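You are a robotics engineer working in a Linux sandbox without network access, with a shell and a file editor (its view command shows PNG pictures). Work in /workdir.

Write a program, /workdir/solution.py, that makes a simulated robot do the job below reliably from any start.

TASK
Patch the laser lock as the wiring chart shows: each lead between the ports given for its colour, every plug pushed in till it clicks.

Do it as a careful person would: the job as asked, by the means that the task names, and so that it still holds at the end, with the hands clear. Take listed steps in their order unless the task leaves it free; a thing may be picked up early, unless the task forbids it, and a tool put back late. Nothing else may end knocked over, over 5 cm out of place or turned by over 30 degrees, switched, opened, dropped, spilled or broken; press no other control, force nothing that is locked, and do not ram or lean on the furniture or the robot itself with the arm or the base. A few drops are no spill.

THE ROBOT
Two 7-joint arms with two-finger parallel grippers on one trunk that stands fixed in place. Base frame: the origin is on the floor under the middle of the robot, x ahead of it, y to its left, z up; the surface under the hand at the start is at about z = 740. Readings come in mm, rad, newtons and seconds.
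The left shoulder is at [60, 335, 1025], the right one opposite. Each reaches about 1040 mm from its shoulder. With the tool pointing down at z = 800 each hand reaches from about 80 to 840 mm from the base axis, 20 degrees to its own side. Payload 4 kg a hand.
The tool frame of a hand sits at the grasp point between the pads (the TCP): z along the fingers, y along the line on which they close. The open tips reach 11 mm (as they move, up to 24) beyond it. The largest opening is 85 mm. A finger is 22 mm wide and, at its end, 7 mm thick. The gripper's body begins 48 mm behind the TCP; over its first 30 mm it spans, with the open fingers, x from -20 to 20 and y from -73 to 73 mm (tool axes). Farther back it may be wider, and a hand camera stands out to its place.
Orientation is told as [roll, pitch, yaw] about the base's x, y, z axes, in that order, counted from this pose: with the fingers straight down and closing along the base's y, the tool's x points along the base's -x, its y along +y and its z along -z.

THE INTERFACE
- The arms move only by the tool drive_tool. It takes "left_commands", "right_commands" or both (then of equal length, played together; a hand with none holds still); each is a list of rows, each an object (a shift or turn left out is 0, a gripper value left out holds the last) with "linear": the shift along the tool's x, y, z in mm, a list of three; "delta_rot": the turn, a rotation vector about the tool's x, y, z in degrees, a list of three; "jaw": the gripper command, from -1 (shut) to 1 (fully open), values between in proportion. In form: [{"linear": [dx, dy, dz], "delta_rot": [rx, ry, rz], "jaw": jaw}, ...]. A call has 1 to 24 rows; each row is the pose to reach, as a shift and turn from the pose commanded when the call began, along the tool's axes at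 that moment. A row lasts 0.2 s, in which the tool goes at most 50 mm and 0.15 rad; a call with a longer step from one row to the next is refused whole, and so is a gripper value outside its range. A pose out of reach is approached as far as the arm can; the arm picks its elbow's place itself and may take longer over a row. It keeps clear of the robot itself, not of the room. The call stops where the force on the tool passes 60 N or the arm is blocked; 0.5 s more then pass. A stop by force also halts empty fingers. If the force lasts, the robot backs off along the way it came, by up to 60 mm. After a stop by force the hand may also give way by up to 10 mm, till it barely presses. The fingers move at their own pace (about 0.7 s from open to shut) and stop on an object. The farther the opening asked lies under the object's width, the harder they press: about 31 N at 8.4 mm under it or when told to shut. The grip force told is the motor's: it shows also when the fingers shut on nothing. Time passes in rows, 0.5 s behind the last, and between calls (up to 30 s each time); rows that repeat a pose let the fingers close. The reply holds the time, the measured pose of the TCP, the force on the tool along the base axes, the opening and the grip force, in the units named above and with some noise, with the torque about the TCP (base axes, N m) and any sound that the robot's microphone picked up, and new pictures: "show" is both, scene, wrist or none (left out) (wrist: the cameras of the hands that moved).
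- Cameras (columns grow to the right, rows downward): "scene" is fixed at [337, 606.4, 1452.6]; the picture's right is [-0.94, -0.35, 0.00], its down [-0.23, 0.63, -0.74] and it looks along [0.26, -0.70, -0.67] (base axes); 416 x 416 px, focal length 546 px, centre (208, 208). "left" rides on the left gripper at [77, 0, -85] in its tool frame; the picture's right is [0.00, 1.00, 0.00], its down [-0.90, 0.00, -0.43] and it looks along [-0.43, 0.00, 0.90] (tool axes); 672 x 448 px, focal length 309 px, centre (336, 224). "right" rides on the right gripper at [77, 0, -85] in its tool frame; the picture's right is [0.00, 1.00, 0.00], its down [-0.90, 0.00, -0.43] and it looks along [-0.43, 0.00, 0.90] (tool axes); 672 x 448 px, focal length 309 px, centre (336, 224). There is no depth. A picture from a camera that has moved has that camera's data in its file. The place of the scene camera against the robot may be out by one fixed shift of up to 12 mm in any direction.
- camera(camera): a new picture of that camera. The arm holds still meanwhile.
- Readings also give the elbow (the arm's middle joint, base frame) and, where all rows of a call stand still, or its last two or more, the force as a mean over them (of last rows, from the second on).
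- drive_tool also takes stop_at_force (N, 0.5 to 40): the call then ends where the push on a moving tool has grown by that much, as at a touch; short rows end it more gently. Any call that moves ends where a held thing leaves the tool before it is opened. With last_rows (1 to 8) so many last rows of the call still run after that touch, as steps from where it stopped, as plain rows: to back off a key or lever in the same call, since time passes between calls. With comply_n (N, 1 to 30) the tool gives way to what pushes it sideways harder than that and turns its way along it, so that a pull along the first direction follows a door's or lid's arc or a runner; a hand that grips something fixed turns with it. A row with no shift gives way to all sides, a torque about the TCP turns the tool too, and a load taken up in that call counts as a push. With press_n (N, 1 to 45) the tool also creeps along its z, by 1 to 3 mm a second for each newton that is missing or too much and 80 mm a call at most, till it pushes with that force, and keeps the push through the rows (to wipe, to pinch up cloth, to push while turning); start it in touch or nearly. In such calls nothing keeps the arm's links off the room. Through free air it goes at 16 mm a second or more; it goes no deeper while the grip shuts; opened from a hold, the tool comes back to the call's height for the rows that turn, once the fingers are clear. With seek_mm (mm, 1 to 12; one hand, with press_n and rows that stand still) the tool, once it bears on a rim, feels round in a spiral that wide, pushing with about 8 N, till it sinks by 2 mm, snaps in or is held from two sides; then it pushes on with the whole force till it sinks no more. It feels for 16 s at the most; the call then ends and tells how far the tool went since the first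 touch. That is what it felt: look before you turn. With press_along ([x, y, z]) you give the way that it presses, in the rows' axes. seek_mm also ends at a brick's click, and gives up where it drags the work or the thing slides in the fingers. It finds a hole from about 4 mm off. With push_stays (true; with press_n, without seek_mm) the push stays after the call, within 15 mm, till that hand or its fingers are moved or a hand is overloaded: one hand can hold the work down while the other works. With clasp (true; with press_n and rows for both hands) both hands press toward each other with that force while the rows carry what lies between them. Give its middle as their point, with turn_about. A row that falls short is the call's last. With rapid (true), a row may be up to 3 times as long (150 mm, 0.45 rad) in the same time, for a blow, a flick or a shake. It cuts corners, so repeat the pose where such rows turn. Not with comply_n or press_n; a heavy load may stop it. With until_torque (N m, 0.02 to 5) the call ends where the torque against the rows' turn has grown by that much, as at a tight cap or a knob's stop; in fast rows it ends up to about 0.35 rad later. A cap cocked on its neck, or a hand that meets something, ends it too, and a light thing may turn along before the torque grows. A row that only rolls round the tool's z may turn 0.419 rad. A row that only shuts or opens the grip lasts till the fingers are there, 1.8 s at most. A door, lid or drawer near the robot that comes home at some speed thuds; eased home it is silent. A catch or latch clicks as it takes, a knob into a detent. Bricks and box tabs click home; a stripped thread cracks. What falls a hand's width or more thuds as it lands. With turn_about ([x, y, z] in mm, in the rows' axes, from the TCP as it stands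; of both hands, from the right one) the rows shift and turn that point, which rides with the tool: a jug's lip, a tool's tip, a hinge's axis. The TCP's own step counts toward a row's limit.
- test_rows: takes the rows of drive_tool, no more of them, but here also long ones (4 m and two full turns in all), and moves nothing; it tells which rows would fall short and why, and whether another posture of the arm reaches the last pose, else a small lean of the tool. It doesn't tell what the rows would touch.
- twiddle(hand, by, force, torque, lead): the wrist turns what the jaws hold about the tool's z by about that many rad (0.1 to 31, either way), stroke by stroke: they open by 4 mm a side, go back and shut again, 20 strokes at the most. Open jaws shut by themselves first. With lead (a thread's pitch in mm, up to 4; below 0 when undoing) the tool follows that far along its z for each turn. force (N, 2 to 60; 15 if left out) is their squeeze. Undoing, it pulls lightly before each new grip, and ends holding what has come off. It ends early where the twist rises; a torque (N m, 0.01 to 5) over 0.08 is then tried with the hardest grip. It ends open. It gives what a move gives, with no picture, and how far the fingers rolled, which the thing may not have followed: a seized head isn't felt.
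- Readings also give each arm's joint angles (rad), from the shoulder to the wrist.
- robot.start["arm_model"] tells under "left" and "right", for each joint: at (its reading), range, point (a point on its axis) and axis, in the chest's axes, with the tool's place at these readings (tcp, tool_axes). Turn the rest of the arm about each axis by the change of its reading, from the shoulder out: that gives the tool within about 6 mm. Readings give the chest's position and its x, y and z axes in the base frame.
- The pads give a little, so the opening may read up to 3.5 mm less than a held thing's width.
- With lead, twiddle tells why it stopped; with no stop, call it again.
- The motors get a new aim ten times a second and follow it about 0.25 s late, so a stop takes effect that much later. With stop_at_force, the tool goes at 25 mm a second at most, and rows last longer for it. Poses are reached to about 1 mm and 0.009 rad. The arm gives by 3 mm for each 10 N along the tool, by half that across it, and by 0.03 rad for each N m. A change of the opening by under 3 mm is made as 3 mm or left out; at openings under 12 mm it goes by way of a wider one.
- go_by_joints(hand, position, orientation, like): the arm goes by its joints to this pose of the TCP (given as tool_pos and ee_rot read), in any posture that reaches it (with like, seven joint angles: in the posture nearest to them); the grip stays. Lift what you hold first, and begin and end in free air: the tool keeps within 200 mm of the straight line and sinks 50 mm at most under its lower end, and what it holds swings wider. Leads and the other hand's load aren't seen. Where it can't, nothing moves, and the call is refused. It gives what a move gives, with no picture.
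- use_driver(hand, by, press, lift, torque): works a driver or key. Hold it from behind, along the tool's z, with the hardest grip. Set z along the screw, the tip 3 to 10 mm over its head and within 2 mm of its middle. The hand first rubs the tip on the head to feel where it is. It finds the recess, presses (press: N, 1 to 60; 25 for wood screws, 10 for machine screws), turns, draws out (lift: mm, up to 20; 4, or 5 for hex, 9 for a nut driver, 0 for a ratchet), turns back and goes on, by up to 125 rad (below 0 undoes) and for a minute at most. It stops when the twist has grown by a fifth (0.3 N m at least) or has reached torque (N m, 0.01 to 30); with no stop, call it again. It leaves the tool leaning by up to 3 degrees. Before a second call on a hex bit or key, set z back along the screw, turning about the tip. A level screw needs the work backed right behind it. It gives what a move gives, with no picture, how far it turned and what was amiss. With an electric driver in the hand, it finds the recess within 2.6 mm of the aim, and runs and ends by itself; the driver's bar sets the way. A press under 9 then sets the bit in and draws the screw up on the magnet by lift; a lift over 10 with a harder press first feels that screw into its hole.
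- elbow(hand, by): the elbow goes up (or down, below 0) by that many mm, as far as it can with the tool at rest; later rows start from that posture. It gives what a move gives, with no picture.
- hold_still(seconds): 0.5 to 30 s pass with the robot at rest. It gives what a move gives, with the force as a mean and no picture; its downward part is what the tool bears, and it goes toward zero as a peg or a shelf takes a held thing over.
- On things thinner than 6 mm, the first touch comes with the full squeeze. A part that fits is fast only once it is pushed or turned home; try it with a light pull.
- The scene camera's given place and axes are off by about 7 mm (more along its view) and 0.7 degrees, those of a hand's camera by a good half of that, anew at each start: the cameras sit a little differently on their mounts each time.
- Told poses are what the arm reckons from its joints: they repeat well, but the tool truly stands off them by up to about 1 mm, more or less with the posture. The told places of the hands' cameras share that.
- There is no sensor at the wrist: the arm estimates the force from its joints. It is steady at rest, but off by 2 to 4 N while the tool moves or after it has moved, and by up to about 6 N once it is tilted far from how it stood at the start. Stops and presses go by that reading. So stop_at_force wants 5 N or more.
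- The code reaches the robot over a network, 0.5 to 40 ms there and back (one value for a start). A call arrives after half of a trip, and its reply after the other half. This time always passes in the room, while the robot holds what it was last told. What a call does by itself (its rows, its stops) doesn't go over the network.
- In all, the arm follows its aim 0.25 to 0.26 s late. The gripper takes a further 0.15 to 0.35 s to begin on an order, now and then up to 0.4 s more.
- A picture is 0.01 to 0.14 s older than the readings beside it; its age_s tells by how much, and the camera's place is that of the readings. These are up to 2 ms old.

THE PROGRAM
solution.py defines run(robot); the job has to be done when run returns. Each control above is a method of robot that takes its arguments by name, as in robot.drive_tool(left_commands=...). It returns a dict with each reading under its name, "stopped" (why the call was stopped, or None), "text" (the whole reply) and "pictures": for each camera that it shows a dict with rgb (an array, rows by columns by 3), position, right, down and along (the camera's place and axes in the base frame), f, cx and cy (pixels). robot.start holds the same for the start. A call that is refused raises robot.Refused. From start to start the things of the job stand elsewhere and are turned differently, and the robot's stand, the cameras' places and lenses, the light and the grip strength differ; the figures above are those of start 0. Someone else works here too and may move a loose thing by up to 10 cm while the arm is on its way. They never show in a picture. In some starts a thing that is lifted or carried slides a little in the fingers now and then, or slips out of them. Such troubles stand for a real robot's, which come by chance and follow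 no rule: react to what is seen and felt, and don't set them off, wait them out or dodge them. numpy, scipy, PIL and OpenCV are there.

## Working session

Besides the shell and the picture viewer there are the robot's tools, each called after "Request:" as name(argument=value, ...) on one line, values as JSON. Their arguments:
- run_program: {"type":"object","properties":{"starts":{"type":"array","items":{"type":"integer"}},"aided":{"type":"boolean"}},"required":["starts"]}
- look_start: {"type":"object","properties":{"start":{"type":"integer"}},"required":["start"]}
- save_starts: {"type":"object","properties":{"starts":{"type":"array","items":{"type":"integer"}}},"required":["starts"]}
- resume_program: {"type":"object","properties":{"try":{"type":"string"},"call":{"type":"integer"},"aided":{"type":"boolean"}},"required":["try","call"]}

Start 0 reads:
time_s: 0.0
left_tool_pos: [529.0, 123.0, 1029.2]
left_ee_rot: [0.0, 0.0, -0.002]
left_contact_force: [0.0, 0.0, 0.0]
left_ft_torque: [0.0, 0.0, 0.0]
left_width: 85.1
left_finger_force: 0.2
left_joint angles: [0.063, 0.585, -0.648, 1.225, 0.342, 1.44, 2.471]
left_elbow: [289.2, 321.8, 1377.9]
right_tool_pos: [391.9, -240.7, 1106.6]
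right_ee_rot: [0.0, -0.002, 0.0]
right_contact_force: [0.0, 0.0, 0.0]
right_ft_torque: [0.0, 0.0, 0.0]
right_width: 85.1
right_finger_force: 0.0
right_joint angles: [-0.808, 0.471, -1.628, 1.562, 0.471, 1.604, 2.332]
right_elbow: [179.0, -472.0, 1403.1]
chest position: [-0.2, -0.0, 1024.7]
chest axes: [[1.0, 0.0, 0.0], [0.0, 1.0, 0.0], [0.0, 0.0, 1.0]]
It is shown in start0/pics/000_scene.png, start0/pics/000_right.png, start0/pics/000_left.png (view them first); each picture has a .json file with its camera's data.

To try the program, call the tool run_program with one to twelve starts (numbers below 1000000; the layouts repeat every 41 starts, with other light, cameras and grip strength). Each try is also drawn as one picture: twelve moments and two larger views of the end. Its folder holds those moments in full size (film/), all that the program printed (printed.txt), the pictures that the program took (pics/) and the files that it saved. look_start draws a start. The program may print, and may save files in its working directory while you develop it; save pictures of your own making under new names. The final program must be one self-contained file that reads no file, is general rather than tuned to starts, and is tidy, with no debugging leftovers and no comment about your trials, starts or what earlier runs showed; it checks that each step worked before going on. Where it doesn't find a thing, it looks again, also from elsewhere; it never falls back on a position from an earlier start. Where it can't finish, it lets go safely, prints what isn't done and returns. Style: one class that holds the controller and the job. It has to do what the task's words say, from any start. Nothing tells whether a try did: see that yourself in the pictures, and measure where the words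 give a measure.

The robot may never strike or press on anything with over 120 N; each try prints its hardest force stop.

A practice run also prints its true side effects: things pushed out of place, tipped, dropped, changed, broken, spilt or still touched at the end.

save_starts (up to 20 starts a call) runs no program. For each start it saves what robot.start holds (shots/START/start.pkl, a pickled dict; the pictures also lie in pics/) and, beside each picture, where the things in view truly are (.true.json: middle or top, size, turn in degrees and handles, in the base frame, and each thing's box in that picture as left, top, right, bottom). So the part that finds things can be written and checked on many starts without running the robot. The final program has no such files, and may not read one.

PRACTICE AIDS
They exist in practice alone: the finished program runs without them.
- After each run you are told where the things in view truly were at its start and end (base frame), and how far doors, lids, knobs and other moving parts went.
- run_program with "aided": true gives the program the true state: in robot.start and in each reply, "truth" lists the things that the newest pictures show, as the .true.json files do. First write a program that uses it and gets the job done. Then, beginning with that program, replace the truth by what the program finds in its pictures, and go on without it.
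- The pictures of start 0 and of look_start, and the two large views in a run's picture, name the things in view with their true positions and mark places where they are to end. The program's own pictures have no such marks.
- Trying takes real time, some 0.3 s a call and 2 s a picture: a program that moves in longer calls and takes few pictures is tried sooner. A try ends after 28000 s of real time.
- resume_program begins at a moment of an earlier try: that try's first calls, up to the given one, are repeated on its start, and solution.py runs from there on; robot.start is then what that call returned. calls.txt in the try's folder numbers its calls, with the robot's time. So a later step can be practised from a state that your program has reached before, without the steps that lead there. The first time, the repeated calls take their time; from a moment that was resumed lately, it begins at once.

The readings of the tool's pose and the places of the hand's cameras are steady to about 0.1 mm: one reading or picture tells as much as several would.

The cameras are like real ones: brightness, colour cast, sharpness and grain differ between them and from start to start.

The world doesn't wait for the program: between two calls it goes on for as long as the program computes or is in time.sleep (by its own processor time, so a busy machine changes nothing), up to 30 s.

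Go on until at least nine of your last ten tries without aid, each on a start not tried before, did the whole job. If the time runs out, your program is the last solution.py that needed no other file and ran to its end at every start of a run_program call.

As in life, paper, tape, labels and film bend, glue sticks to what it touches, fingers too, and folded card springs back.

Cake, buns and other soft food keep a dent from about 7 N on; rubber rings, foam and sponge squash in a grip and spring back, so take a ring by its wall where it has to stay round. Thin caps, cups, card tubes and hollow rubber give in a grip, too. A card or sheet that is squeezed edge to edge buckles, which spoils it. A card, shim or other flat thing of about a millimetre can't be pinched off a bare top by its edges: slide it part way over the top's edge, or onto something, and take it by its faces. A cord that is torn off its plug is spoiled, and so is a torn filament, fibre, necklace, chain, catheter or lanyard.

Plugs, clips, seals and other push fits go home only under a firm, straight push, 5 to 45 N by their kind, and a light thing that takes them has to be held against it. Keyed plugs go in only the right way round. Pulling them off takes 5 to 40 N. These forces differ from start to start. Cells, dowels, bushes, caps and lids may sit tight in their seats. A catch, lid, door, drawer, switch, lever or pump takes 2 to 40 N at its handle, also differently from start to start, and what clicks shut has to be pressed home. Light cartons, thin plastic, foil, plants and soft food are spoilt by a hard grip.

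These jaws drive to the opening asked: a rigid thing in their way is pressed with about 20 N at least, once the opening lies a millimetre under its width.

```bash
cd /workdir; ls -laR . | head -50; cat start0/pics/*.json; nproc; free -g; python3 -c "import cv2, scipy, numpy; print(cv2.__version__, scipy.__version__, numpy.__version__)"
```

```text
.:
total 16
drwxr-xr-x  4 agent agent 4096 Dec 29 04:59 .
drwxr-xr-x 22 root  root  4096 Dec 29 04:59 ..
drwxr-xr-x  2 agent agent 4096 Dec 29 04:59 pics
drwxr-xr-x  3 agent agent 4096 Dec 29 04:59 start0

./pics:
total 8
drwxr-xr-x 2 agent agent 4096 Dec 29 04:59 .
drwxr-xr-x 4 agent agent 4096 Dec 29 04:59 ..

./start0:
total 12
drwxr-xr-x 3 agent agent 4096 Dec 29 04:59 .
drwxr-xr-x 4 agent agent 4096 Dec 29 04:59 ..
drwxr-xr-x 2 agent agent 4096 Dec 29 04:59 pics

./start0/pics:
total 1088
drwxr-xr-x 2 agent agent   4096 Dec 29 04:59 .
drwxr-xr-x 3 agent agent   4096 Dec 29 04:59 ..
-rw-r--r-- 1 agent agent    195 Jan  1  1970 000_left.json
-rw-r--r-- 1 agent agent 399735 Jan  1  1970 000_left.png
-rw-r--r-- 1 agent agent    191 Jan  1  1970 000_right.json
-rw-r--r-- 1 agent agent 378990 Jan  1  1970 000_right.png
-rw-r--r-- 1 agent agent    197 Jan  1  1970 000_scene.json
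-rw-r--r-- 1 agent agent 307925 Jan  1  1970 000_scene.png
{"position": [450.8, 122.3, 1114.0], "right": [0.0014, 1.0, -0.0008], "down": [0.9027, -0.0009, 0.4301], "along": [0.4301, -0.0013, -0.9027], "f": 308.6, "cx": 336.0, "cy": 224.0, "age_s": 0.027}{"position": [314.7, -240.0, 1191.5], "right": [0.0, 1.0, -0.001], "down": [0.9022, 0.0004, 0.4313], "along": [0.4313, -0.0008, -0.9022], "f": 308.6, "cx": 336.0, "cy": 224.0, "age_s": 0.051}{"position": [337.0, 606.4, 1452.6], "right": [-0.9383, -0.3458, 0.0], "down": [-0.2308, 0.6263, -0.7447], "along": [0.2575, -0.6987, -0.6674], "f": 545.8, "cx": 208.0, "cy": 208.0, "age_s": 0.024}2
               total        used        free      shared  buff/cache   available
Mem:               3           0           3           0           0           3
Swap:              0           0           0
4.12.0 1.16.1 2.3.5
```

View /workdir/start0/pics/000_scene.png

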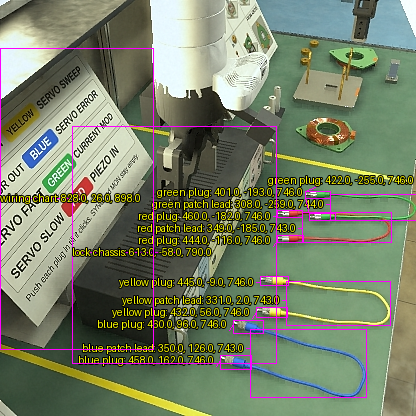

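View /workdir/start0/pics/000_left.png

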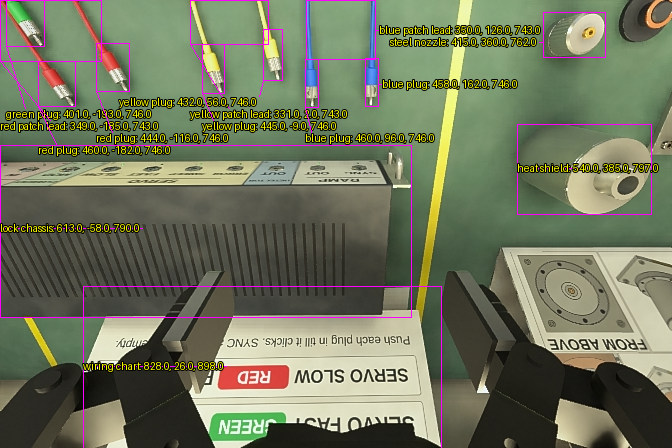

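View /workdir/start0/pics/000_right.png

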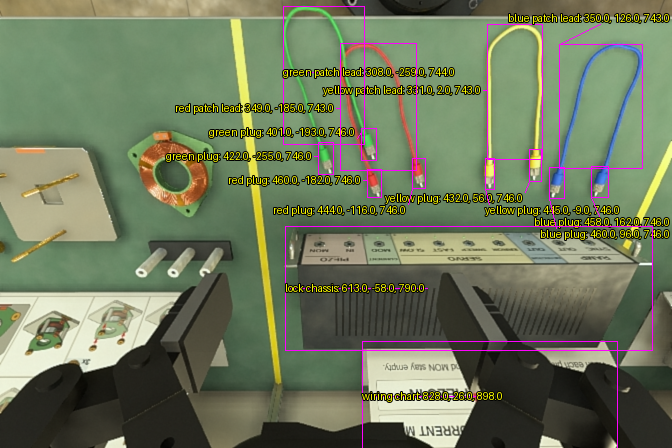

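Request:
save_starts(starts=[0,1,2,3,4,5,6,7,8,9,10,11,12,13,14,15,16,17,18,19])

```text
shots/0: start.pkl, pics/000_scene.true.json, pics/000_right.true.json, pics/000_left.true.json
shots/1: start.pkl, pics/000_scene.true.json, pics/000_right.true.json, pics/000_left.true.json
shots/2: start.pkl, pics/000_scene.true.json, pics/000_right.true.json, pics/000_left.true.json
shots/3: start.pkl, pics/000_scene.true.json, pics/000_right.true.json, pics/000_left.true.json
shots/4: start.pkl, pics/000_scene.true.json, pics/000_right.true.json, pics/000_left.true.json
shots/5: start.pkl, pics/000_scene.true.json, pics/000_right.true.json, pics/000_left.true.json
shots/6: start.pkl, pics/000_scene.true.json, pics/000_right.true.json, pics/000_left.true.json
shots/7: start.pkl, pics/000_scene.true.json, pics/000_right.true.json, pics/000_left.true.json
shots/8: start.pkl, pics/000_scene.true.json, pics/000_right.true.json, pics/000_left.true.json
shots/9: start.pkl, pics/000_scene.true.json, pics/000_right.true.json, pics/000_left.true.json
shots/10: start.pkl, pics/000_scene.true.json, pics/000_right.true.json, pics/000_left.true.json
shots/11: start.pkl, pics/000_scene.true.json, pics/000_right.true.json, pics/000_left.true.json
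shots/12: start.pkl, pics/000_scene.true.json, pics/000_right.true.json, pics/000_left.true.json
shots/13: start.pkl, pics/000_scene.true.json, pics/000_right.true.json, pics/000_left.true.json
shots/14: start.pkl, pics/000_scene.true.json, pics/000_right.true.json, pics/000_left.true.json
shots/15: start.pkl, pics/000_scene.true.json, pics/000_right.true.json, pics/000_left.true.json
shots/16: start.pkl, pics/000_scene.true.json, pics/000_right.true.json, pics/000_left.true.json
shots/17: start.pkl, pics/000_scene.true.json, pics/000_right.true.json, pics/000_left.true.json
shots/18: start.pkl, pics/000_scene.true.json, pics/000_right.true.json, pics/000_left.true.json
shots/19: start.pkl, pics/000_scene.true.json, pics/000_right.true.json, pics/000_left.true.json
```

Request:
look_start(start=1)

```text
time_s: 0.0
left_tool_pos: [432.4, 157.3, 1121.8]
left_ee_rot: [-0.002, 0.0, 0.002]
left_contact_force: [0.0, 0.0, 0.0]
left_ft_torque: [0.0, 0.0, 0.0]
left_width: 85.2
left_finger_force: 0.0
left_joint angles: [0.148, 0.255, -0.387, 1.34, 0.094, 1.564, 2.616]
left_elbow: [163.1, 321.1, 1433.0]
right_tool_pos: [415.8, -196.4, 1079.3]
right_ee_rot: [0.002, 0.002, 0.0]
right_contact_force: [0.0, 0.0, 0.0]
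right_ft_torque: [0.0, 0.0, 0.0]
right_width: 85.2
right_finger_force: 0.1
right_joint angles: [-0.51, 0.391, -1.243, 1.539, 0.368, 1.477, 2.396]
right_elbow: [191.2, -414.0, 1416.3]
chest position: [-0.0, 0.0, 1025.0]
chest axes: [[1.0, 0.0004, 0.0], [-0.0004, 1.0, 0.0], [0.0, 0.0, 1.0]]
pictures: runs/002_start1/pics/000_scene.png, runs/002_start1/pics/000_right.png, runs/002_start1/pics/000_left.png
```

```bash
cd /workdir; ls -R shots/0 runs; cat shots/0/pics/000_right.true.json; echo; python3 -c "
import pickle
s=pickle.load(open('shots/0/start.pkl','rb'))
for k,v in s.items():
    if k=='pictures':
        for c,p in v.items(): print(c,{a:(b if a!='rgb' else b.shape) for a,b in p.items()})
    else: print(k,v)
"
```

```text
runs:
002_start1

runs/002_start1:
pics

runs/002_start1/pics:
000_left.json
000_left.png
000_right.json
000_right.png
000_scene.json
000_scene.png

shots/0:
pics
start.pkl

shots/0/pics:
000_left.json
000_left.png
000_left.true.json
000_right.json
000_right.png
000_right.true.json
000_scene.json
000_scene.png
000_scene.true.json
{"time_s": 0.0, "things": [{"name": "yellow patch lead", "centre": [331.0, 2.0, 743.0], "corners": [[261.0, 9.0, 742.0], [276.0, -39.0, 742.0], [424.0, -13.0, 746.0], [411.0, 52.0, 746.0]], "top_z": 747.0, "box": [487, 24, 542, 159]}, {"name": "yellow plug", "centre": [432.0, 56.0, 746.0], "size": [13.0, 13.0, 48.0], "yaw": -79.0, "tilt": 90, "foot_top_z": [740.0, 753.0], "box": [529, 149, 541, 181]}, {"name": "yellow plug", "centre": [445.0, -9.0, 746.0], "size": [13.0, 13.0, 48.0], "yaw": -79.0, "tilt": 90, "foot_top_z": [740.0, 753.0], "box": [485, 158, 494, 189]}, {"name": "blue patch lead", "centre": [350.0, 126.0, 743.0], "corners": [[287.0, 154.0, 742.0], [285.0, 101.0, 742.0], [438.0, 95.0, 746.0], [436.0, 161.0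, 746.0]], "top_z": 747.0, "box": [559, 44, 642, 168]}, {"name": "blue plug", "centre": [458.0, 162.0, 746.0], "size": [13.0, 13.0, 48.0], "yaw": -89.0, "tilt": 90, "foot_top_z": [740.0, 753.0], "box": [591, 166, 608, 197]}, {"name": "blue plug", "centre": [460.0, 96.0, 746.0], "size": [13.0, 13.0, 48.0], "yaw": -89.0, "tilt": 90, "foot_top_z": [740.0, 753.0], "box": [549, 167, 564, 198]}, {"name": "green patch lead", "centre": [308.0, -259.0, 744.0], "corners": [[243.0, -253.0, 746.0], [254.0, -302.0, 742.0], [402.0, -262.0, 746.0], [381.0, -201.0, 746.0]], "top_z": 747.0, "box": [283, 6, 364, 144]}, {"name": "green plug", "centre": [401.0, -193.0, 746.0], "size": [13.0, 13.0, 48.0], "yaw": -68.0, "tilt": 90, "foot_top_z": [739.0, 754.0], "box": [361, 128, 376, 160]}, {"name": "green plug", "centre": [422.0, -255.0, 746.0], "size": [13.0, 13.0, 48.0], "yaw": -71.0, "tilt": 90, "foot_top_z": [740.0, 753.0], "box": [318, 142, 333, 174]}, {"name": "red patch lead", "centre": [349.0, -185.0, 743.0], "corners": [[280.0, -190.0, 742.0], [292.0, -230.0, 742.0], [440.0, -190.0, 746.0], [424.0, -123.0, 746.0]], "top_z": 747.0, "box": [340, 43, 416, 170]}, {"name": "red plug", "centre": [444.0, -116.0, 746.0], "size": [13.0, 13.0, 48.0], "yaw": -70.0, "tilt": 90, "foot_top_z": [740.0, 753.0], "box": [412, 158, 425, 188]}, {"name": "red plug", "centre": [460.0, -182.0, 746.0], "size": [13.0, 13.0, 48.0], "yaw": -68.0, "tilt": 90, "foot_top_z": [740.0, 753.0], "box": [367, 169, 381, 197]}, {"name": "lock chassis", "centre": [613.0, -58.0, 790.0], "size": [504.0, 185.0, 100.0], "yaw": -90.0, "tilt": 0, "foot_top_z": [740.0, 840.0], "box": [285, 226, 652, 350]}, {"name": "heat shield", "centre": [540.0, 385.0, 797.0], "size": [76.0, 76.0, 115.0], "yaw": -90.0, "tilt": 0, "foot_top_z":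 [740.0, 855.0]}, {"name": "wiring chart", "centre": [828.0, 26.0, 898.0], "size": [420.0, 178.0, 315.0], "yaw": -89.0, "tilt": 0, "foot_top_z": [740.0, 1055.0], "box": [362, 341, 617, 448]}, {"name": "steel nozzle", "centre": [415.0, 360.0, 762.0], "size": [35.0, 35.0, 44.0], "yaw": -90.0, "tilt": 0, "foot_top_z": [740.0, 784.0]}]}
stopped None
text time_s: 0.0
left_tool_pos: [529.0, 123.0, 1029.2]
left_ee_rot: [0.0, 0.0, -0.002]
left_contact_force: [0.0, 0.0, 0.0]
left_ft_torque: [0.0, 0.0, 0.0]
left_width: 85.1
left_finger_force: 0.2
left_joint angles: [0.063, 0.585, -0.648, 1.225, 0.342, 1.44, 2.471]
left_elbow: [289.2, 321.8, 1377.9]
right_tool_pos: [391.9, -240.7, 1106.6]
right_ee_rot: [0.0, -0.002, 0.0]
right_contact_force: [0.0, 0.0, 0.0]
right_ft_torque: [0.0, 0.0, 0.0]
right_width: 85.1
right_finger_force: 0.0
right_joint angles: [-0.808, 0.471, -1.628, 1.562, 0.471, 1.604, 2.332]
right_elbow: [179.0, -472.0, 1403.1]
chest position: [-0.2, -0.0, 1024.7]
chest axes: [[1.0, 0.0, 0.0], [0.0, 1.0, 0.0], [0.0, 0.0, 1.0]]
time_s 0.0
left_tool_pos [529.0, 123.0, 1029.2]
left_ee_rot [0.0, 0.0, -0.002]
left_contact_force [0.0, 0.0, 0.0]
left_ft_torque [0.0, 0.0, 0.0]
left_width 85.1
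left_finger_force 0.2
left_joint angles [0.063, 0.585, -0.648, 1.225, 0.342, 1.44, 2.471]
left_elbow [289.2, 321.8, 1377.9]
right_tool_pos [391.9, -240.7, 1106.6]
right_ee_rot [0.0, -0.002, 0.0]
right_contact_force [0.0, 0.0, 0.0]
right_ft_torque [0.0, 0.0, 0.0]
right_width 85.1
right_finger_force 0.0
right_joint angles [-0.808, 0.471, -1.628, 1.562, 0.471, 1.604, 2.332]
right_elbow [179.0, -472.0, 1403.1]
chest position [-0.2, -0.0, 1024.7]
chest axes [[1.0, 0.0, 0.0], [0.0, 1.0, 0.0], [0.0, 0.0, 1.0]]
scene {'position': array([ 337. ,  606.4, 1452.6]), 'right': array([-0.9383, -0.3458,  0.    ]), 'down': array([-0.2308,  0.6263, -0.7447]), 'along': array([ 0.2575, -0.6987, -0.6674]), 'f': 545.8, 'cx': 208.0, 'cy': 208.0, 'age_s': 0.024, 'rgb': (416, 416, 3)}
right {'position': array([ 314.7, -240. , 1191.5]), 'right': array([ 0.   ,  1.   , -0.001]), 'down': array([9.022e-01, 4.000e-04, 4.313e-01]), 'along': array([ 4.313e-01, -8.000e-04, -9.022e-01]), 'f': 308.6, 'cx': 336.0, 'cy': 224.0, 'age_s': 0.051, 'rgb': (448, 672, 3)}
left {'position': array([ 450.8,  122.3, 1114. ]), 'right': array([ 1.4e-03,  1.0e+00, -8.0e-04]), 'down': array([ 9.027e-01, -9.000e-04,  4.301e-01]), 'along': array([ 0.4301, -0.0013, -0.9027]), 'f': 308.6, 'cx': 336.0, 'cy': 224.0, 'age_s': 0.027, 'rgb': (448, 672, 3)}
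arm_model {'left': {'at': [0.06336, 0.58469, -0.64699, 1.22452, 0.34191, 1.43955, 2.47121], 'range': [[-3.05433, 3.05433], [-2.19911, 2.19911], [-3.05433, 3.05433], [0.03491, 2.53073], [-3.05433, 3.05433], [-2.04204, 2.04204], [-3.05433, 3.05433]], 'point': [[60.0, 330.0, -128.4], [60.3, 335.4, 0.0], [176.6, 334.4, 175.4], [289.0, 322.1, 353.0], [447.1, 188.6, 327.7], [529.2, 123.0, 313.8], [529.0, 122.9, 146.4]], 'axis': [[0.0, 0.0, -1.0], [0.0634, 0.998, 0.0], [0.5508, -0.035, 0.8339], [0.5522, 0.7645, -0.3327], [0.7756, -0.6174, -0.1313], [0.6227, 0.7824, -0.0003], [-0.0005, 0.0, -1.0]], 'slides': [False, False, False, False, False, False, False], 'tcp': [528.9, 122.9, 4.3], 'tool_axes': [[-1.0, 0.0019, 0.0005], [0.0019, 1.0, 0.0], [-0.0005, 0.0, -1.0]]}, 'right': {'at': [-0.80756, 0.47124, -1.62787, 1.56155, 0.47159, 1.60448, 2.33159], 'range': [[-3.05433, 3.05433], [-2.19911, 2.19911], [-3.05433, 3.05433], [0.03491, 2.53073], [-3.05433, 3.05433], [-2.04204, 2.04204], [-3.05433, 3.05433]], 'point': [[60.0, -330.0, -128.4], [56.1, -333.7, 0.0], [117.5, -407.1, 187.4], [179.4, -472.3, 377.8], [318.8, -317.6, 387.8], [391.7, -240.8, 391.4], [391.8, -240.7, 223.9]], 'axis': [[0.0, 0.0, 1.0], [0.7226, 0.6912, 0.0], [-0.3138, 0.3281, -0.891], [-0.6561, 0.6034, 0.4533], [-0.6892, -0.7238, -0.0341], [-0.7242, 0.6896, -0.0008], [-0.0009, 0.0002, 1.0]], 'slides': [False, False, False, False, False, False, False], 'tcp': [391.9, -240.8, 81.9], 'tool_axes': [[-1.0, 0.0002, -0.0009], [0.0002, 1.0, -0.0002], [0.0009, -0.0002, -1.0]]}}
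```

View /workdir/runs/002_start1/pics/000_scene.png

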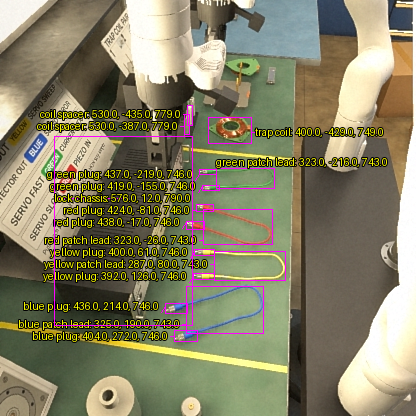

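View /workdir/runs/002_start1/pics/000_right.png

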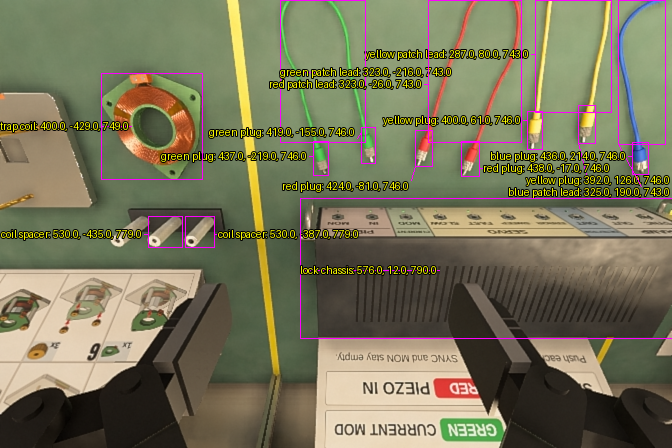

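Request:
save_starts(starts=[20,21,22,23,24,25,26,27,28,29,30,31,32,33,34,35,36,37,38,39])

```text
shots/20: start.pkl, pics/000_scene.true.json, pics/000_right.true.json, pics/000_left.true.json
shots/21: start.pkl, pics/000_scene.true.json, pics/000_right.true.json, pics/000_left.true.json
shots/22: start.pkl, pics/000_scene.true.json, pics/000_right.true.json, pics/000_left.true.json
shots/23: start.pkl, pics/000_scene.true.json, pics/000_right.true.json, pics/000_left.true.json
shots/24: start.pkl, pics/000_scene.true.json, pics/000_right.true.json, pics/000_left.true.json
shots/25: start.pkl, pics/000_scene.true.json, pics/000_right.true.json, pics/000_left.true.json
shots/26: start.pkl, pics/000_scene.true.json, pics/000_right.true.json, pics/000_left.true.json
shots/27: start.pkl, pics/000_scene.true.json, pics/000_right.true.json, pics/000_left.true.json
shots/28: start.pkl, pics/000_scene.true.json, pics/000_right.true.json, pics/000_left.true.json
shots/29: start.pkl, pics/000_scene.true.json, pics/000_right.true.json, pics/000_left.true.json
shots/30: start.pkl, pics/000_scene.true.json, pics/000_right.true.json, pics/000_left.true.json
shots/31: start.pkl, pics/000_scene.true.json, pics/000_right.true.json, pics/000_left.true.json
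shots/32: start.pkl, pics/000_scene.true.json, pics/000_right.true.json, pics/000_left.true.json
shots/33: start.pkl, pics/000_scene.true.json, pics/000_right.true.json, pics/000_left.true.json
shots/34: start.pkl, pics/000_scene.true.json, pics/000_right.true.json, pics/000_left.true.json
shots/35: start.pkl, pics/000_scene.true.json, pics/000_right.true.json, pics/000_left.true.json
shots/36: start.pkl, pics/000_scene.true.json, pics/000_right.true.json, pics/000_left.true.json
shots/37: start.pkl, pics/000_scene.true.json, pics/000_right.true.json, pics/000_left.true.json
shots/38: start.pkl, pics/000_scene.true.json, pics/000_right.true.json, pics/000_left.true.json
shots/39: start.pkl, pics/000_scene.true.json, pics/000_right.true.json, pics/000_left.true.json
```

```bash
cd /workdir; mkdir -p dev; cat > dev/summ.py <<'E'
import json,pickle,glob,numpy as np
for s in range(40):
    th={}
    seen=set()
    L=[]
    for c in ['scene','left','right']:
        try: t=json.load(open(f'shots/{s}/pics/000_{c}.true.json'))
        except Exception as e: continue
        for x in t['things']:
            k=(x['name'],tuple(x['centre']))
            if k not in seen: seen.add(k); L.append(x)
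    st=pickle.load(open(f'shots/{s}/start.pkl','rb'))
    print(s,'L',st['left_tool_pos'],'R',st['right_tool_pos'],'chest',st['chest position'],'f',st['pictures']['left']['f'] if 'pictures' in st else (st['left']['f'],st['right']['f'],st['scene']['f']))
    for x in L:
        if x['name'] in('lock chassis','wiring chart'): print('    ',x['name'],x['centre'],x['size'],x['yaw'],x['foot_top_z'])
    print('    ',[(x['name'][0],int(x['centre'][0]),int(x['centre'][1]),int(x['centre'][2]),int(x['yaw'])) for x in L if 'plug' in x['name']])
E
python3 dev/summ.py
```

```text
0 L [529.0, 123.0, 1029.2] R [391.9, -240.7, 1106.6] chest [-0.2, -0.0, 1024.7] f 308.6
     lock chassis [613.0, -58.0, 790.0] [504.0, 185.0, 100.0] -90.0 [740.0, 840.0]
     wiring chart [828.0, 26.0, 898.0] [420.0, 178.0, 315.0] -89.0 [740.0, 1055.0]
     [('y', 432, 56, 746, -79), ('y', 445, -9, 746, -79), ('b', 458, 162, 746, -89), ('b', 460, 96, 746, -89), ('g', 401, -193, 746, -68), ('g', 422, -255, 746, -71), ('r', 444, -116, 746, -70), ('r', 460, -182, 746, -68)]
1 L [432.4, 157.3, 1121.8] R [415.8, -196.4, 1079.3] chest [-0.0, 0.0, 1025.0] f 308.6
     lock chassis [576.0, 12.0, 790.0] [504.0, 185.0, 100.0] -90.0 [740.0, 840.0]
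     [('y', 392, 126, 746, -83), ('y', 400, 61, 746, -83), ('b', 404, 272, 746, -61), ('b', 436, 214, 746, -61), ('g', 419, -155, 746, -75), ('g', 437, -219, 746, -75), ('r', 438, -17, 746, -102), ('r', 424, -81, 746, -102)]
2 L [479.2, 256.5, 1050.9] R [438.7, -137.2, 1116.2] chest [0.0, 0.1, 1024.9] f 308.6
     lock chassis [626.0, 31.0, 790.0] [504.0, 185.0, 100.0] -90.0 [740.0, 840.0]
     [('y', 464, 112, 746, -93), ('y', 461, 46, 746, -93), ('b', 358, 195, 746, -90), ('b', 359, 130, 746, -90), ('g', 389, -28, 747, -67), ('g', 414, -89, 746, -68), ('r', 492, 1, 746, -97), ('r', 485, -65, 746, -97)]
3 L [435.5, 147.8, 1124.2] R [496.7, -221.1, 1061.9] chest [-0.0, 0.0, 1024.7] f 308.6
     wiring chart [767.0, -139.0, 898.0] [420.0, 178.0, 315.0] -90.0 [740.0, 1055.0]
     lock chassis [567.0, 30.0, 790.0] [504.0, 185.0, 100.0] -90.0 [740.0, 840.0]
     [('y', 367, 83, 746, -56), ('y', 404, 28, 746, -56), ('b', 402, 235, 746, -76), ('b', 418, 171, 746, -76), ('g', 359, -177, 746, -101), ('g', 352, -234, 746, -99), ('r', 394, -57, 746, -77), ('r', 406, -120, 746, -80)]
4 L [443.3, 121.6, 1098.6] R [518.7, -413.9, 1044.8] chest [0.1, 0.1, 1024.9] f 308.6
     [('y', 446, -10, 746, -92), ('y', 443, -76, 746, -92), ('b', 376, 93, 746, -75), ('b', 394, 30, 746, -75), ('g', 570, -347, 746, -95), ('g', 564, -413, 746, -95), ('r', 427, -153, 746, -75), ('r', 443, -217, 746, -75)]
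5 L [414.0, 201.5, 1094.0] R [430.5, -159.3, 1123.3] chest [-0.1, 0.2, 1024.8] f 308.6
     lock chassis [564.0, -36.0, 790.0] [504.0, 185.0, 100.0] -90.0 [740.0, 840.0]
     [('y', 412, 85, 746, -96), ('y', 405, 19, 746, -96), ('b', 430, 234, 746, -124), ('b', 394, 179, 746, -124), ('g', 354, -173, 746, -65), ('g', 382, -233, 746, -65), ('r', 385, -23, 746, -112), ('r', 360, -85, 746, -112)]
6 L [386.3, 249.1, 1118.1] R [453.9, -72.3, 1047.9] chest [-0.1, 0.0, 1024.7] f 308.6
     lock chassis [628.0, 95.0, 790.0] [504.0, 185.0, 100.0] -90.0 [740.0, 840.0]
     [('y', 453, 199, 746, -119), ('y', 386, 152, 746, -118), ('b', 411, 328, 746, -77), ('b', 426, 265, 747, -80), ('g', 411, -62, 746, -114), ('g', 384, -123, 746, -114), ('r', 446, 95, 746, -103), ('r', 431, 31, 746, -103)]
7 L [432.4, 155.9, 1080.5] R [426.4, -172.2, 1081.1] chest [-0.1, -0.2, 1024.8] f 308.6
     lock chassis [576.0, -5.0, 790.0] [504.0, 185.0, 100.0] -91.0 [740.0, 840.0]
     [('y', 429, 93, 746, -101), ('y', 412, 30, 747, -108), ('b', 437, 273, 746, -106), ('b', 419, 210, 746, -106), ('g', 436, -247, 746, -66), ('g', 463, -308, 746, -66), ('r', 436, -33, 746, -131), ('r', 394, -84, 746, -130)]
8 L [450.4, 92.3, 1029.1] R [489.9, -325.7, 1046.4] chest [0.1, -0.0, 1024.8] f 308.6
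     [('y', 444, 43, 746, -78), ('y', 457, -21, 746, -78), ('b', 572, 273, 746, -107), ('b', 552, 210, 746, -107), ('g', 460, -261, 746, -70), ('g', 483, -323, 746, -70), ('r', 458, -128, 746, -78), ('r', 472, -193, 746, -78)]
9 L [426.1, 174.0, 1115.7] R [433.1, -153.9, 1105.1] chest [-0.0, -0.1, 1024.6] f 308.6
     lock chassis [570.0, 6.0, 790.0] [504.0, 185.0, 100.0] -91.0 [740.0, 840.0]
     [('y', 432, 99, 746, -116), ('y', 399, 43, 746, -121), ('b', 396, 226, 746, -100), ('b', 382, 169, 746, -101), ('g', 348, -172, 746, -64), ('g', 377, -231, 746, -64), ('r', 401, -49, 746, -124), ('r', 364, -104, 746, -124)]
10 L [410.5, 207.0, 1100.5] R [415.4, -196.0, 1118.7] chest [0.0, 0.2, 1024.8] f 308.6
     [('y', 452, 123, 746, -96), ('y', 446, 57, 746, -96), ('b', 477, 293, 746, -98), ('b', 468, 227, 746, -98), ('g', 443, -152, 746, -85), ('g', 448, -218, 746, -85), ('r', 455, 5, 746, -88), ('r', 458, -61, 746, -88)]
11 L [497.0, 219.6, 1024.7] R [415.7, -196.6, 1084.5] chest [0.1, -0.1, 1024.8] f 308.6
     lock chassis [574.0, -14.0, 790.0] [504.0, 185.0, 100.0] -89.0 [740.0, 840.0]
     [('y', 378, 93, 746, -56), ('y', 401, 31, 746, -55), ('b', 415, 272, 746, -85), ('b', 420, 206, 746, -85), ('g', 369, -186, 746, -70), ('g', 391, -248, 746, -70), ('r', 389, -31, 746, -88), ('r', 396, -96, 746, -88)]
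12 L [481.2, 251.4, 1073.3] R [449.1, -98.2, 1076.9] chest [0.0, 0.1, 1024.8] f 308.6
     lock chassis [672.0, 38.0, 790.0] [504.0, 185.0, 100.0] -88.0 [740.0, 840.0]
     [('y', 531, 149, 746, -97), ('y', 520, 85, 746, -101), ('b', 473, 296, 746, -66), ('b', 478, 233, 746, -74), ('g', 457, -47, 746, -88), ('g', 447, -111, 746, -93), ('r', 513, 11, 746, -76), ('r', 531, -53, 746, -75)]
13 L [492.0, 231.6, 1057.3] R [447.9, -104.1, 1118.1] chest [0.1, -0.0, 1024.7] f 308.6
     lock chassis [630.0, 75.0, 790.0] [504.0, 185.0, 100.0] -91.0 [740.0, 840.0]
     [('y', 462, 136, 746, -83), ('y', 470, 71, 746, -83), ('b', 419, 254, 746, -123), ('b', 383, 199, 746, -123), ('g', 473, -157, 746, -94), ('g', 468, -223, 746, -94), ('r', 489, 15, 746, -97), ('r', 481, -50, 746, -97)]
14 L [427.5, 170.2, 1109.6] R [402.4, -223.5, 1093.1] chest [0.0, -0.1, 1024.7] f 308.6
     [('y', 552, 70, 746, -117), ('y', 522, 12, 746, -117), ('b', 471, 194, 746, -115), ('b', 443, 135, 746, -115), ('g', 461, -139, 746, -109), ('g', 440, -201, 746, -109), ('r', 539, -68, 746, -84), ('r', 546, -134, 746, -84)]
15 L [437.6, 141.4, 1073.4] R [411.6, -205.0, 1094.1] chest [-0.1, 0.1, 1024.9] f 308.6
     lock chassis [629.0, -83.0, 790.0] [504.0, 185.0, 100.0] -90.0 [740.0, 840.0]
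     [('y', 413, 20, 746, -75), ('y', 430, -44, 746, -76), ('b', 403, 134, 746, -91), ('b', 401, 68, 746, -91), ('g', 405, -202, 746, -106), ('g', 387, -266, 746, -106), ('r', 447, -84, 746, -93), ('r', 442, -149, 746, -96)]
16 L [422.1, 182.1, 1127.0] R [436.1, -146.9, 1059.8] chest [0.0, -0.0, 1024.8] f 308.6
     lock chassis [569.0, 9.0, 790.0] [504.0, 185.0, 100.0] -91.0 [740.0, 840.0]
     wiring chart [778.0, -12.0, 898.0] [420.0, 178.0, 315.0] -92.0 [740.0, 1055.0]
     [('y', 417, 68, 746, -76), ('y', 432, 4, 746, -76), ('b', 389, 187, 746, -104), ('b', 374, 123, 746, -104), ('g', 344, -78, 746, -79), ('g', 360, -143, 746, -77), ('r', 430, -51, 746, -93), ('r', 425, -117, 746, -92)]
17 L [442.0, 128.2, 1128.9] R [401.2, -224.6, 1098.7] chest [-0.0, -0.0, 1024.6] f 308.6
     lock chassis [625.0, -35.0, 790.0] [504.0, 185.0, 100.0] -88.0 [740.0, 840.0]
     [('y', 444, 22, 746, -121), ('y', 410, -34, 746, -120), ('b', 453, 200, 746, -115), ('b', 425, 141, 746, -115), ('g', 434, -213, 746, -72), ('g', 454, -276, 746, -72), ('r', 481, -60, 746, -100), ('r', 468, -124, 746, -101)]
18 L [511.1, 185.1, 1025.9] R [490.4, -235.5, 1026.6] chest [-0.2, -0.1, 1024.8] f 308.6
     lock chassis [618.0, -82.0, 790.0] [504.0, 185.0, 100.0] -89.0 [740.0, 840.0]
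     [('y', 456, 29, 746, -94), ('y', 452, -37, 746, -94), ('b', 460, 194, 746, -100), ('b', 448, 129, 746, -100), ('g', 424, -248, 746, -77), ('g', 439, -313, 746, -77), ('r', 456, -134, 746, -96), ('r', 449, -199, 746, -96)]
19 L [449.5, 96.8, 1119.4] R [456.6, -294.0, 1073.8] chest [-0.0, -0.1, 1024.8] f 308.6
     [('y', 372, 33, 746, -82), ('y', 381, -32, 746, -82), ('b', 441, 178, 746, -106), ('b', 423, 114, 746, -106), ('g', 400, -199, 747, -105), ('g', 383, -263, 746, -105), ('r', 366, -89, 746, -64), ('r', 413, -145, 746, -59)]
20 L [452.3, 79.7, 1028.7] R [458.0, -380.5, 1043.6] chest [0.1, -0.0, 1025.0] f 308.6
     lock chassis [578.0, -105.0, 790.0] [504.0, 185.0, 100.0] -90.0 [740.0, 840.0]
     [('y', 419, 28, 746, -69), ('y', 443, -33, 746, -69), ('b', 395, 146, 746, -110), ('b', 372, 84, 746, -110), ('g', 436, -312, 746, -82), ('g', 445, -378, 746, -82), ('r', 388, -119, 746, -59), ('r', 423, -175, 746, -59)]
21 L [469.6, 273.7, 1042.9] R [451.5, -87.2, 1063.5] chest [-0.2, -0.1, 1024.9] f 308.6
     lock chassis [623.0, 84.0, 790.0] [504.0, 185.0, 100.0] -92.0 [740.0, 840.0]
     [('y', 430, 114, 746, -96), ('y', 423, 48, 746, -96), ('b', 477, 272, 746, -98), ('b', 468, 207, 746, -98), ('g', 453, -132, 746, -96), ('g', 446, -198, 746, -96), ('r', 470, 6, 746, -84), ('r', 478, -60, 746, -84)]
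22 L [451.8, 85.3, 1117.6] R [443.2, -314.3, 1054.4] chest [-0.1, -0.2, 1024.8] f 308.6
     [('y', 414, 7, 746, -90), ('y', 414, -59, 746, -90), ('b', 388, 154, 746, -123), ('b', 352, 99, 746, -123), ('g', 413, -209, 746, -69), ('g', 437, -270, 746, -69), ('r', 405, -94, 746, -95), ('r', 398, -159, 746, -95)]
23 L [538.6, 75.2, 1067.7] R [443.3, -314.5, 1111.4] chest [0.1, 0.1, 1024.7] f 308.6
     lock chassis [578.0, -112.0, 790.0] [504.0, 185.0, 100.0] -91.0 [740.0, 840.0]
     wiring chart [781.0, -55.0, 898.0] [420.0, 178.0, 315.0] -90.0 [740.0, 1055.0]
     [('y', 381, -53, 746, -109), ('y', 359, -115, 746, -107), ('b', 387, 218, 746, -83), ('b', 395, 153, 746, -83), ('g', 439, -269, 746, -116), ('g', 410, -328, 746, -116), ('r', 435, -98, 746, -96), ('r', 425, -164, 746, -100)]
24 L [482.0, 250.4, 1075.7] R [502.5, -206.7, 1042.9] chest [0.1, 0.1, 1024.8] f 308.6
     lock chassis [571.0, -18.0, 790.0] [504.0, 185.0, 100.0] -89.0 [740.0, 840.0]
     [('y', 377, 69, 746, -90), ('y', 395, 9, 746, -88), ('b', 368, 219, 746, -53), ('b', 402, 163, 746, -53), ('g', 413, -219, 746, -118), ('g', 382, -278, 746, -118), ('r', 428, -73, 746, -89), ('r', 429, -139, 746, -89)]
25 L [502.4, 207.3, 1052.2] R [502.3, -207.7, 1030.0] chest [-0.0, 0.0, 1024.9] f 308.6
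     [('y', 487, 95, 746, -53), ('y', 527, 43, 746, -53), ('b', 447, 214, 746, -99), ('b', 436, 149, 746, -99), ('g', 501, -181, 746, -95), ('g', 494, -247, 746, -96), ('r', 478, -45, 746, -59), ('r', 511, -99, 746, -67)]
26 L [478.7, 256.7, 1039.8] R [436.0, -146.5, 1125.9] chest [-0.1, -0.1, 1024.8] f 308.6
     [('y', 495, 126, 746, -74), ('y', 533, 60, 746, -69), ('b', 515, 252, 746, -78), ('b', 529, 187, 746, -78), ('g', 515, -199, 746, -117), ('g', 485, -258, 746, -117), ('r', 529, 1, 747, -115), ('r', 493, -52, 746, -121)]
27 L [535.5, 368.6, 1026.9] R [371.4, -58.1, 1129.2] chest [-0.2, -0.1, 1024.7] f 308.6
     lock chassis [569.0, 93.0, 790.0] [504.0, 185.0, 100.0] -90.0 [740.0, 840.0]
     [('y', 386, 134, 746, -68), ('y', 407, 74, 746, -71), ('b', 400, 269, 746, -77), ('b', 415, 205, 746, -77), ('g', 352, -102, 746, -91), ('g', 351, -168, 746, -91), ('r', 392, 15, 747, -115), ('r', 367, -46, 746, -118)]
28 L [412.2, 204.8, 1091.6] R [418.8, -190.4, 1100.9] chest [0.0, -0.1, 1024.7] f 308.6
     lock chassis [565.0, 25.0, 790.0] [504.0, 185.0, 100.0] -90.0 [740.0, 840.0]
     [('y', 432, 138, 746, -104), ('y', 416, 74, 746, -104), ('b', 385, 225, 746, -109), ('b', 364, 163, 746, -109), ('g', 394, -184, 746, -80), ('g', 406, -249, 746, -80), ('r', 380, -25, 746, -62), ('r', 411, -84, 746, -62)]
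29 L [520.2, 156.8, 1032.9] R [421.5, -183.4, 1128.8] chest [0.1, 0.1, 1024.7] f 308.6
     lock chassis [570.0, 1.0, 790.0] [504.0, 185.0, 100.0] -88.0 [740.0, 840.0]
     wiring chart [781.0, -16.0, 898.0] [420.0, 178.0, 315.0] -90.0 [740.0, 1055.0]
     [('y', 389, 123, 746, -91), ('y', 388, 57, 746, -91), ('b', 419, 225, 746, -87), ('b', 422, 159, 746, -87), ('g', 335, -165, 746, -69), ('g', 359, -227, 746, -69), ('r', 393, -26, 746, -106), ('r', 375, -89, 746, -106)]
30 L [489.6, 387.8, 1128.1] R [443.6, -121.5, 1099.3] chest [0.0, 0.1, 1024.8] f 308.6
     lock chassis [626.0, 60.0, 790.0] [504.0, 185.0, 100.0] -88.0 [740.0, 840.0]
     [('y', 437, 169, 746, -79), ('y', 449, 105, 746, -79), ('b', 571, 432, 746, -79), ('b', 583, 367, 746, -79), ('g', 480, -125, 746, -106), ('g', 462, -189, 746, -107), ('r', 448, 24, 746, -66), ('r', 474, -36, 746, -72)]
31 L [445.9, 111.6, 1129.9] R [474.1, -265.5, 1045.5] chest [0.0, -0.2, 1024.8] f 308.6
     lock chassis [675.0, -64.0, 790.0] [504.0, 185.0, 100.0] -88.0 [740.0, 840.0]
     [('y', 498, -35, 746, -72), ('y', 519, -97, 746, -72), ('b', 455, 136, 746, -77), ('b', 469, 71, 746, -77), ('g', 521, -334, 746, -62), ('g', 552, -392, 746, -62), ('r', 495, -142, 746, -73), ('r', 514, -205, 746, -73)]
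32 L [486.3, 241.8, 1064.4] R [427.2, -169.6, 1130.5] chest [0.0, -0.1, 1025.0] f 308.6
     lock chassis [631.0, 16.0, 790.0] [504.0, 185.0, 100.0] -90.0 [740.0, 840.0]
     [('y', 447, 104, 746, -72), ('y', 467, 41, 746, -72), ('b', 445, 219, 746, -116), ('b', 416, 160, 746, -116), ('g', 400, -144, 747, -116), ('g', 372, -204, 746, -116), ('r', 477, -82, 746, -93), ('r', 474, -149, 746, -93)]
33 L [414.6, 199.4, 1101.1] R [436.3, -145.4, 1109.4] chest [-0.1, -0.1, 1024.8] f 308.6
     lock chassis [579.0, 12.0, 790.0] [504.0, 185.0, 100.0] -89.0 [740.0, 840.0]
     [('y', 423, 91, 746, -81), ('y', 434, 26, 746, -81), ('b', 423, 217, 746, -76), ('b', 440, 153, 746, -76), ('g', 407, -210, 746, -85), ('g', 412, -276, 746, -85), ('r', 435, -96, 746, -121), ('r', 401, -153, 746, -121)]
34 L [452.6, 79.4, 1101.8] R [475.1, -264.6, 1066.9] chest [-0.1, 0.0, 1024.8] f 308.6
     lock chassis [585.0, -112.0, 790.0] [504.0, 185.0, 100.0] -90.0 [740.0, 840.0]
     [('y', 399, 26, 746, -61), ('y', 430, -32, 746, -61), ('b', 351, 146, 746, -65), ('b', 379, 87, 746, -65), ('g', 395, -218, 746, -74), ('g', 414, -282, 746, -74), ('r', 440, -115, 746, -89), ('r', 442, -181, 746, -89)]
35 L [440.4, 132.8, 1049.7] R [481.1, -251.6, 1039.1] chest [-0.1, 0.1, 1024.9] f 308.6
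     lock chassis [577.0, 6.0, 790.0] [504.0, 185.0, 100.0] -91.0 [740.0, 840.0]
     [('y', 400, 74, 746, -65), ('y', 427, 14, 746, -65), ('b', 352, 215, 746, -74), ('b', 370, 151, 746, -74), ('g', 336, -151, 746, -74), ('g', 355, -214, 746, -74), ('r', 410, -44, 746, -64), ('r', 438, -104, 746, -64)]
36 L [448.3, 101.8, 1078.8] R [510.8, -364.6, 1035.1] chest [-0.0, -0.1, 1024.9] f 308.6
     [('y', 451, 8, 746, -88), ('y', 454, -58, 746, -88), ('b', 420, 188, 746, -57), ('b', 457, 132, 746, -57), ('g', 386, -185, 746, -81), ('g', 395, -250, 746, -81), ('r', 472, -113, 746, -96), ('r', 465, -178, 746, -96)]
37 L [473.7, 266.2, 1099.9] R [448.1, -103.9, 1047.0] chest [-0.2, -0.2, 1024.8] f 308.6
     lock chassis [616.0, 25.0, 790.0] [504.0, 185.0, 100.0] -89.0 [740.0, 840.0]
     [('y', 466, 133, 746, -104), ('y', 450, 69, 746, -104), ('b', 447, 319, 746, -99), ('b', 436, 254, 746, -99), ('g', 458, -175, 746, -97), ('g', 451, -240, 746, -97), ('r', 473, 17, 746, -85), ('r', 479, -49, 746, -85)]
38 L [400.9, 224.7, 1108.5] R [447.2, -106.9, 1092.0] chest [-0.0, -0.0, 1024.8] f 308.6
     lock chassis [568.0, 73.0, 790.0] [504.0, 185.0, 100.0] -89.0 [740.0, 840.0]
     [('y', 389, 122, 747, -79), ('y', 397, 59, 746, -85), ('b', 394, 233, 746, -62), ('b', 424, 174, 746, -62), ('g', 386, -148, 746, -93), ('g', 382, -215, 746, -93), ('r', 392, -11, 746, -102), ('r', 378, -76, 746, -102)]
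39 L [387.6, 246.8, 1126.7] R [442.8, -124.3, 1061.4] chest [0.0, -0.3, 1024.8] f 308.6
     lock chassis [666.0, 35.0, 790.0] [504.0, 185.0, 100.0] -90.0 [740.0, 840.0]
     [('y', 492, 133, 746, -111), ('y', 468, 72, 746, -110), ('b', 432, 246, 746, -63), ('b', 462, 187, 747, -63), ('g', 439, -92, 746, -109), ('g', 417, -154, 746, -109), ('r', 515, -49, 746, -91), ('r', 514, -115, 746, -91)]
```

```bash
cd /workdir; cat > dev/mont.py <<'E'
import pickle,sys,numpy as np,cv2
def mont(ims,cols):
    h=max(i.shape[0] for i in ims); w=max(i.shape[1] for i in ims)
    rows=(len(ims)+cols-1)//cols
    M=np.zeros((rows*h,cols*w,3),np.uint8)
    for k,i in enumerate(ims):
        M[k//cols*h:k//cols*h+i.shape[0],k%cols*w:k%cols*w+i.shape[1]]=i
    return M
if __name__=='__main__':
    cam=sys.argv[1]; ss=[int(x) for x in sys.argv[3:]]
    ims=[]
    for s in ss:
        im=pickle.load(open(f'shots/{s}/start.pkl','rb'))['pictures'][cam]['rgb'][:,:,::-1].copy()
        cv2.putText(im,str(s),(5,25),0,0.8,(0,0,255),2)
        ims.append(im)
    cv2.imwrite('dev/m.png',mont(ims,int(sys.argv[2])))
E
python3 dev/mont.py scene 4 0 1 2 3 4 5 6 7 8 9 10 11; cp dev/m.png dev/m1.png;  python3 dev/mont.py right 3 0 2 4 8 12 14 16 19 23; cp dev/m.png dev/m2.png
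```

```text
(no output)
```

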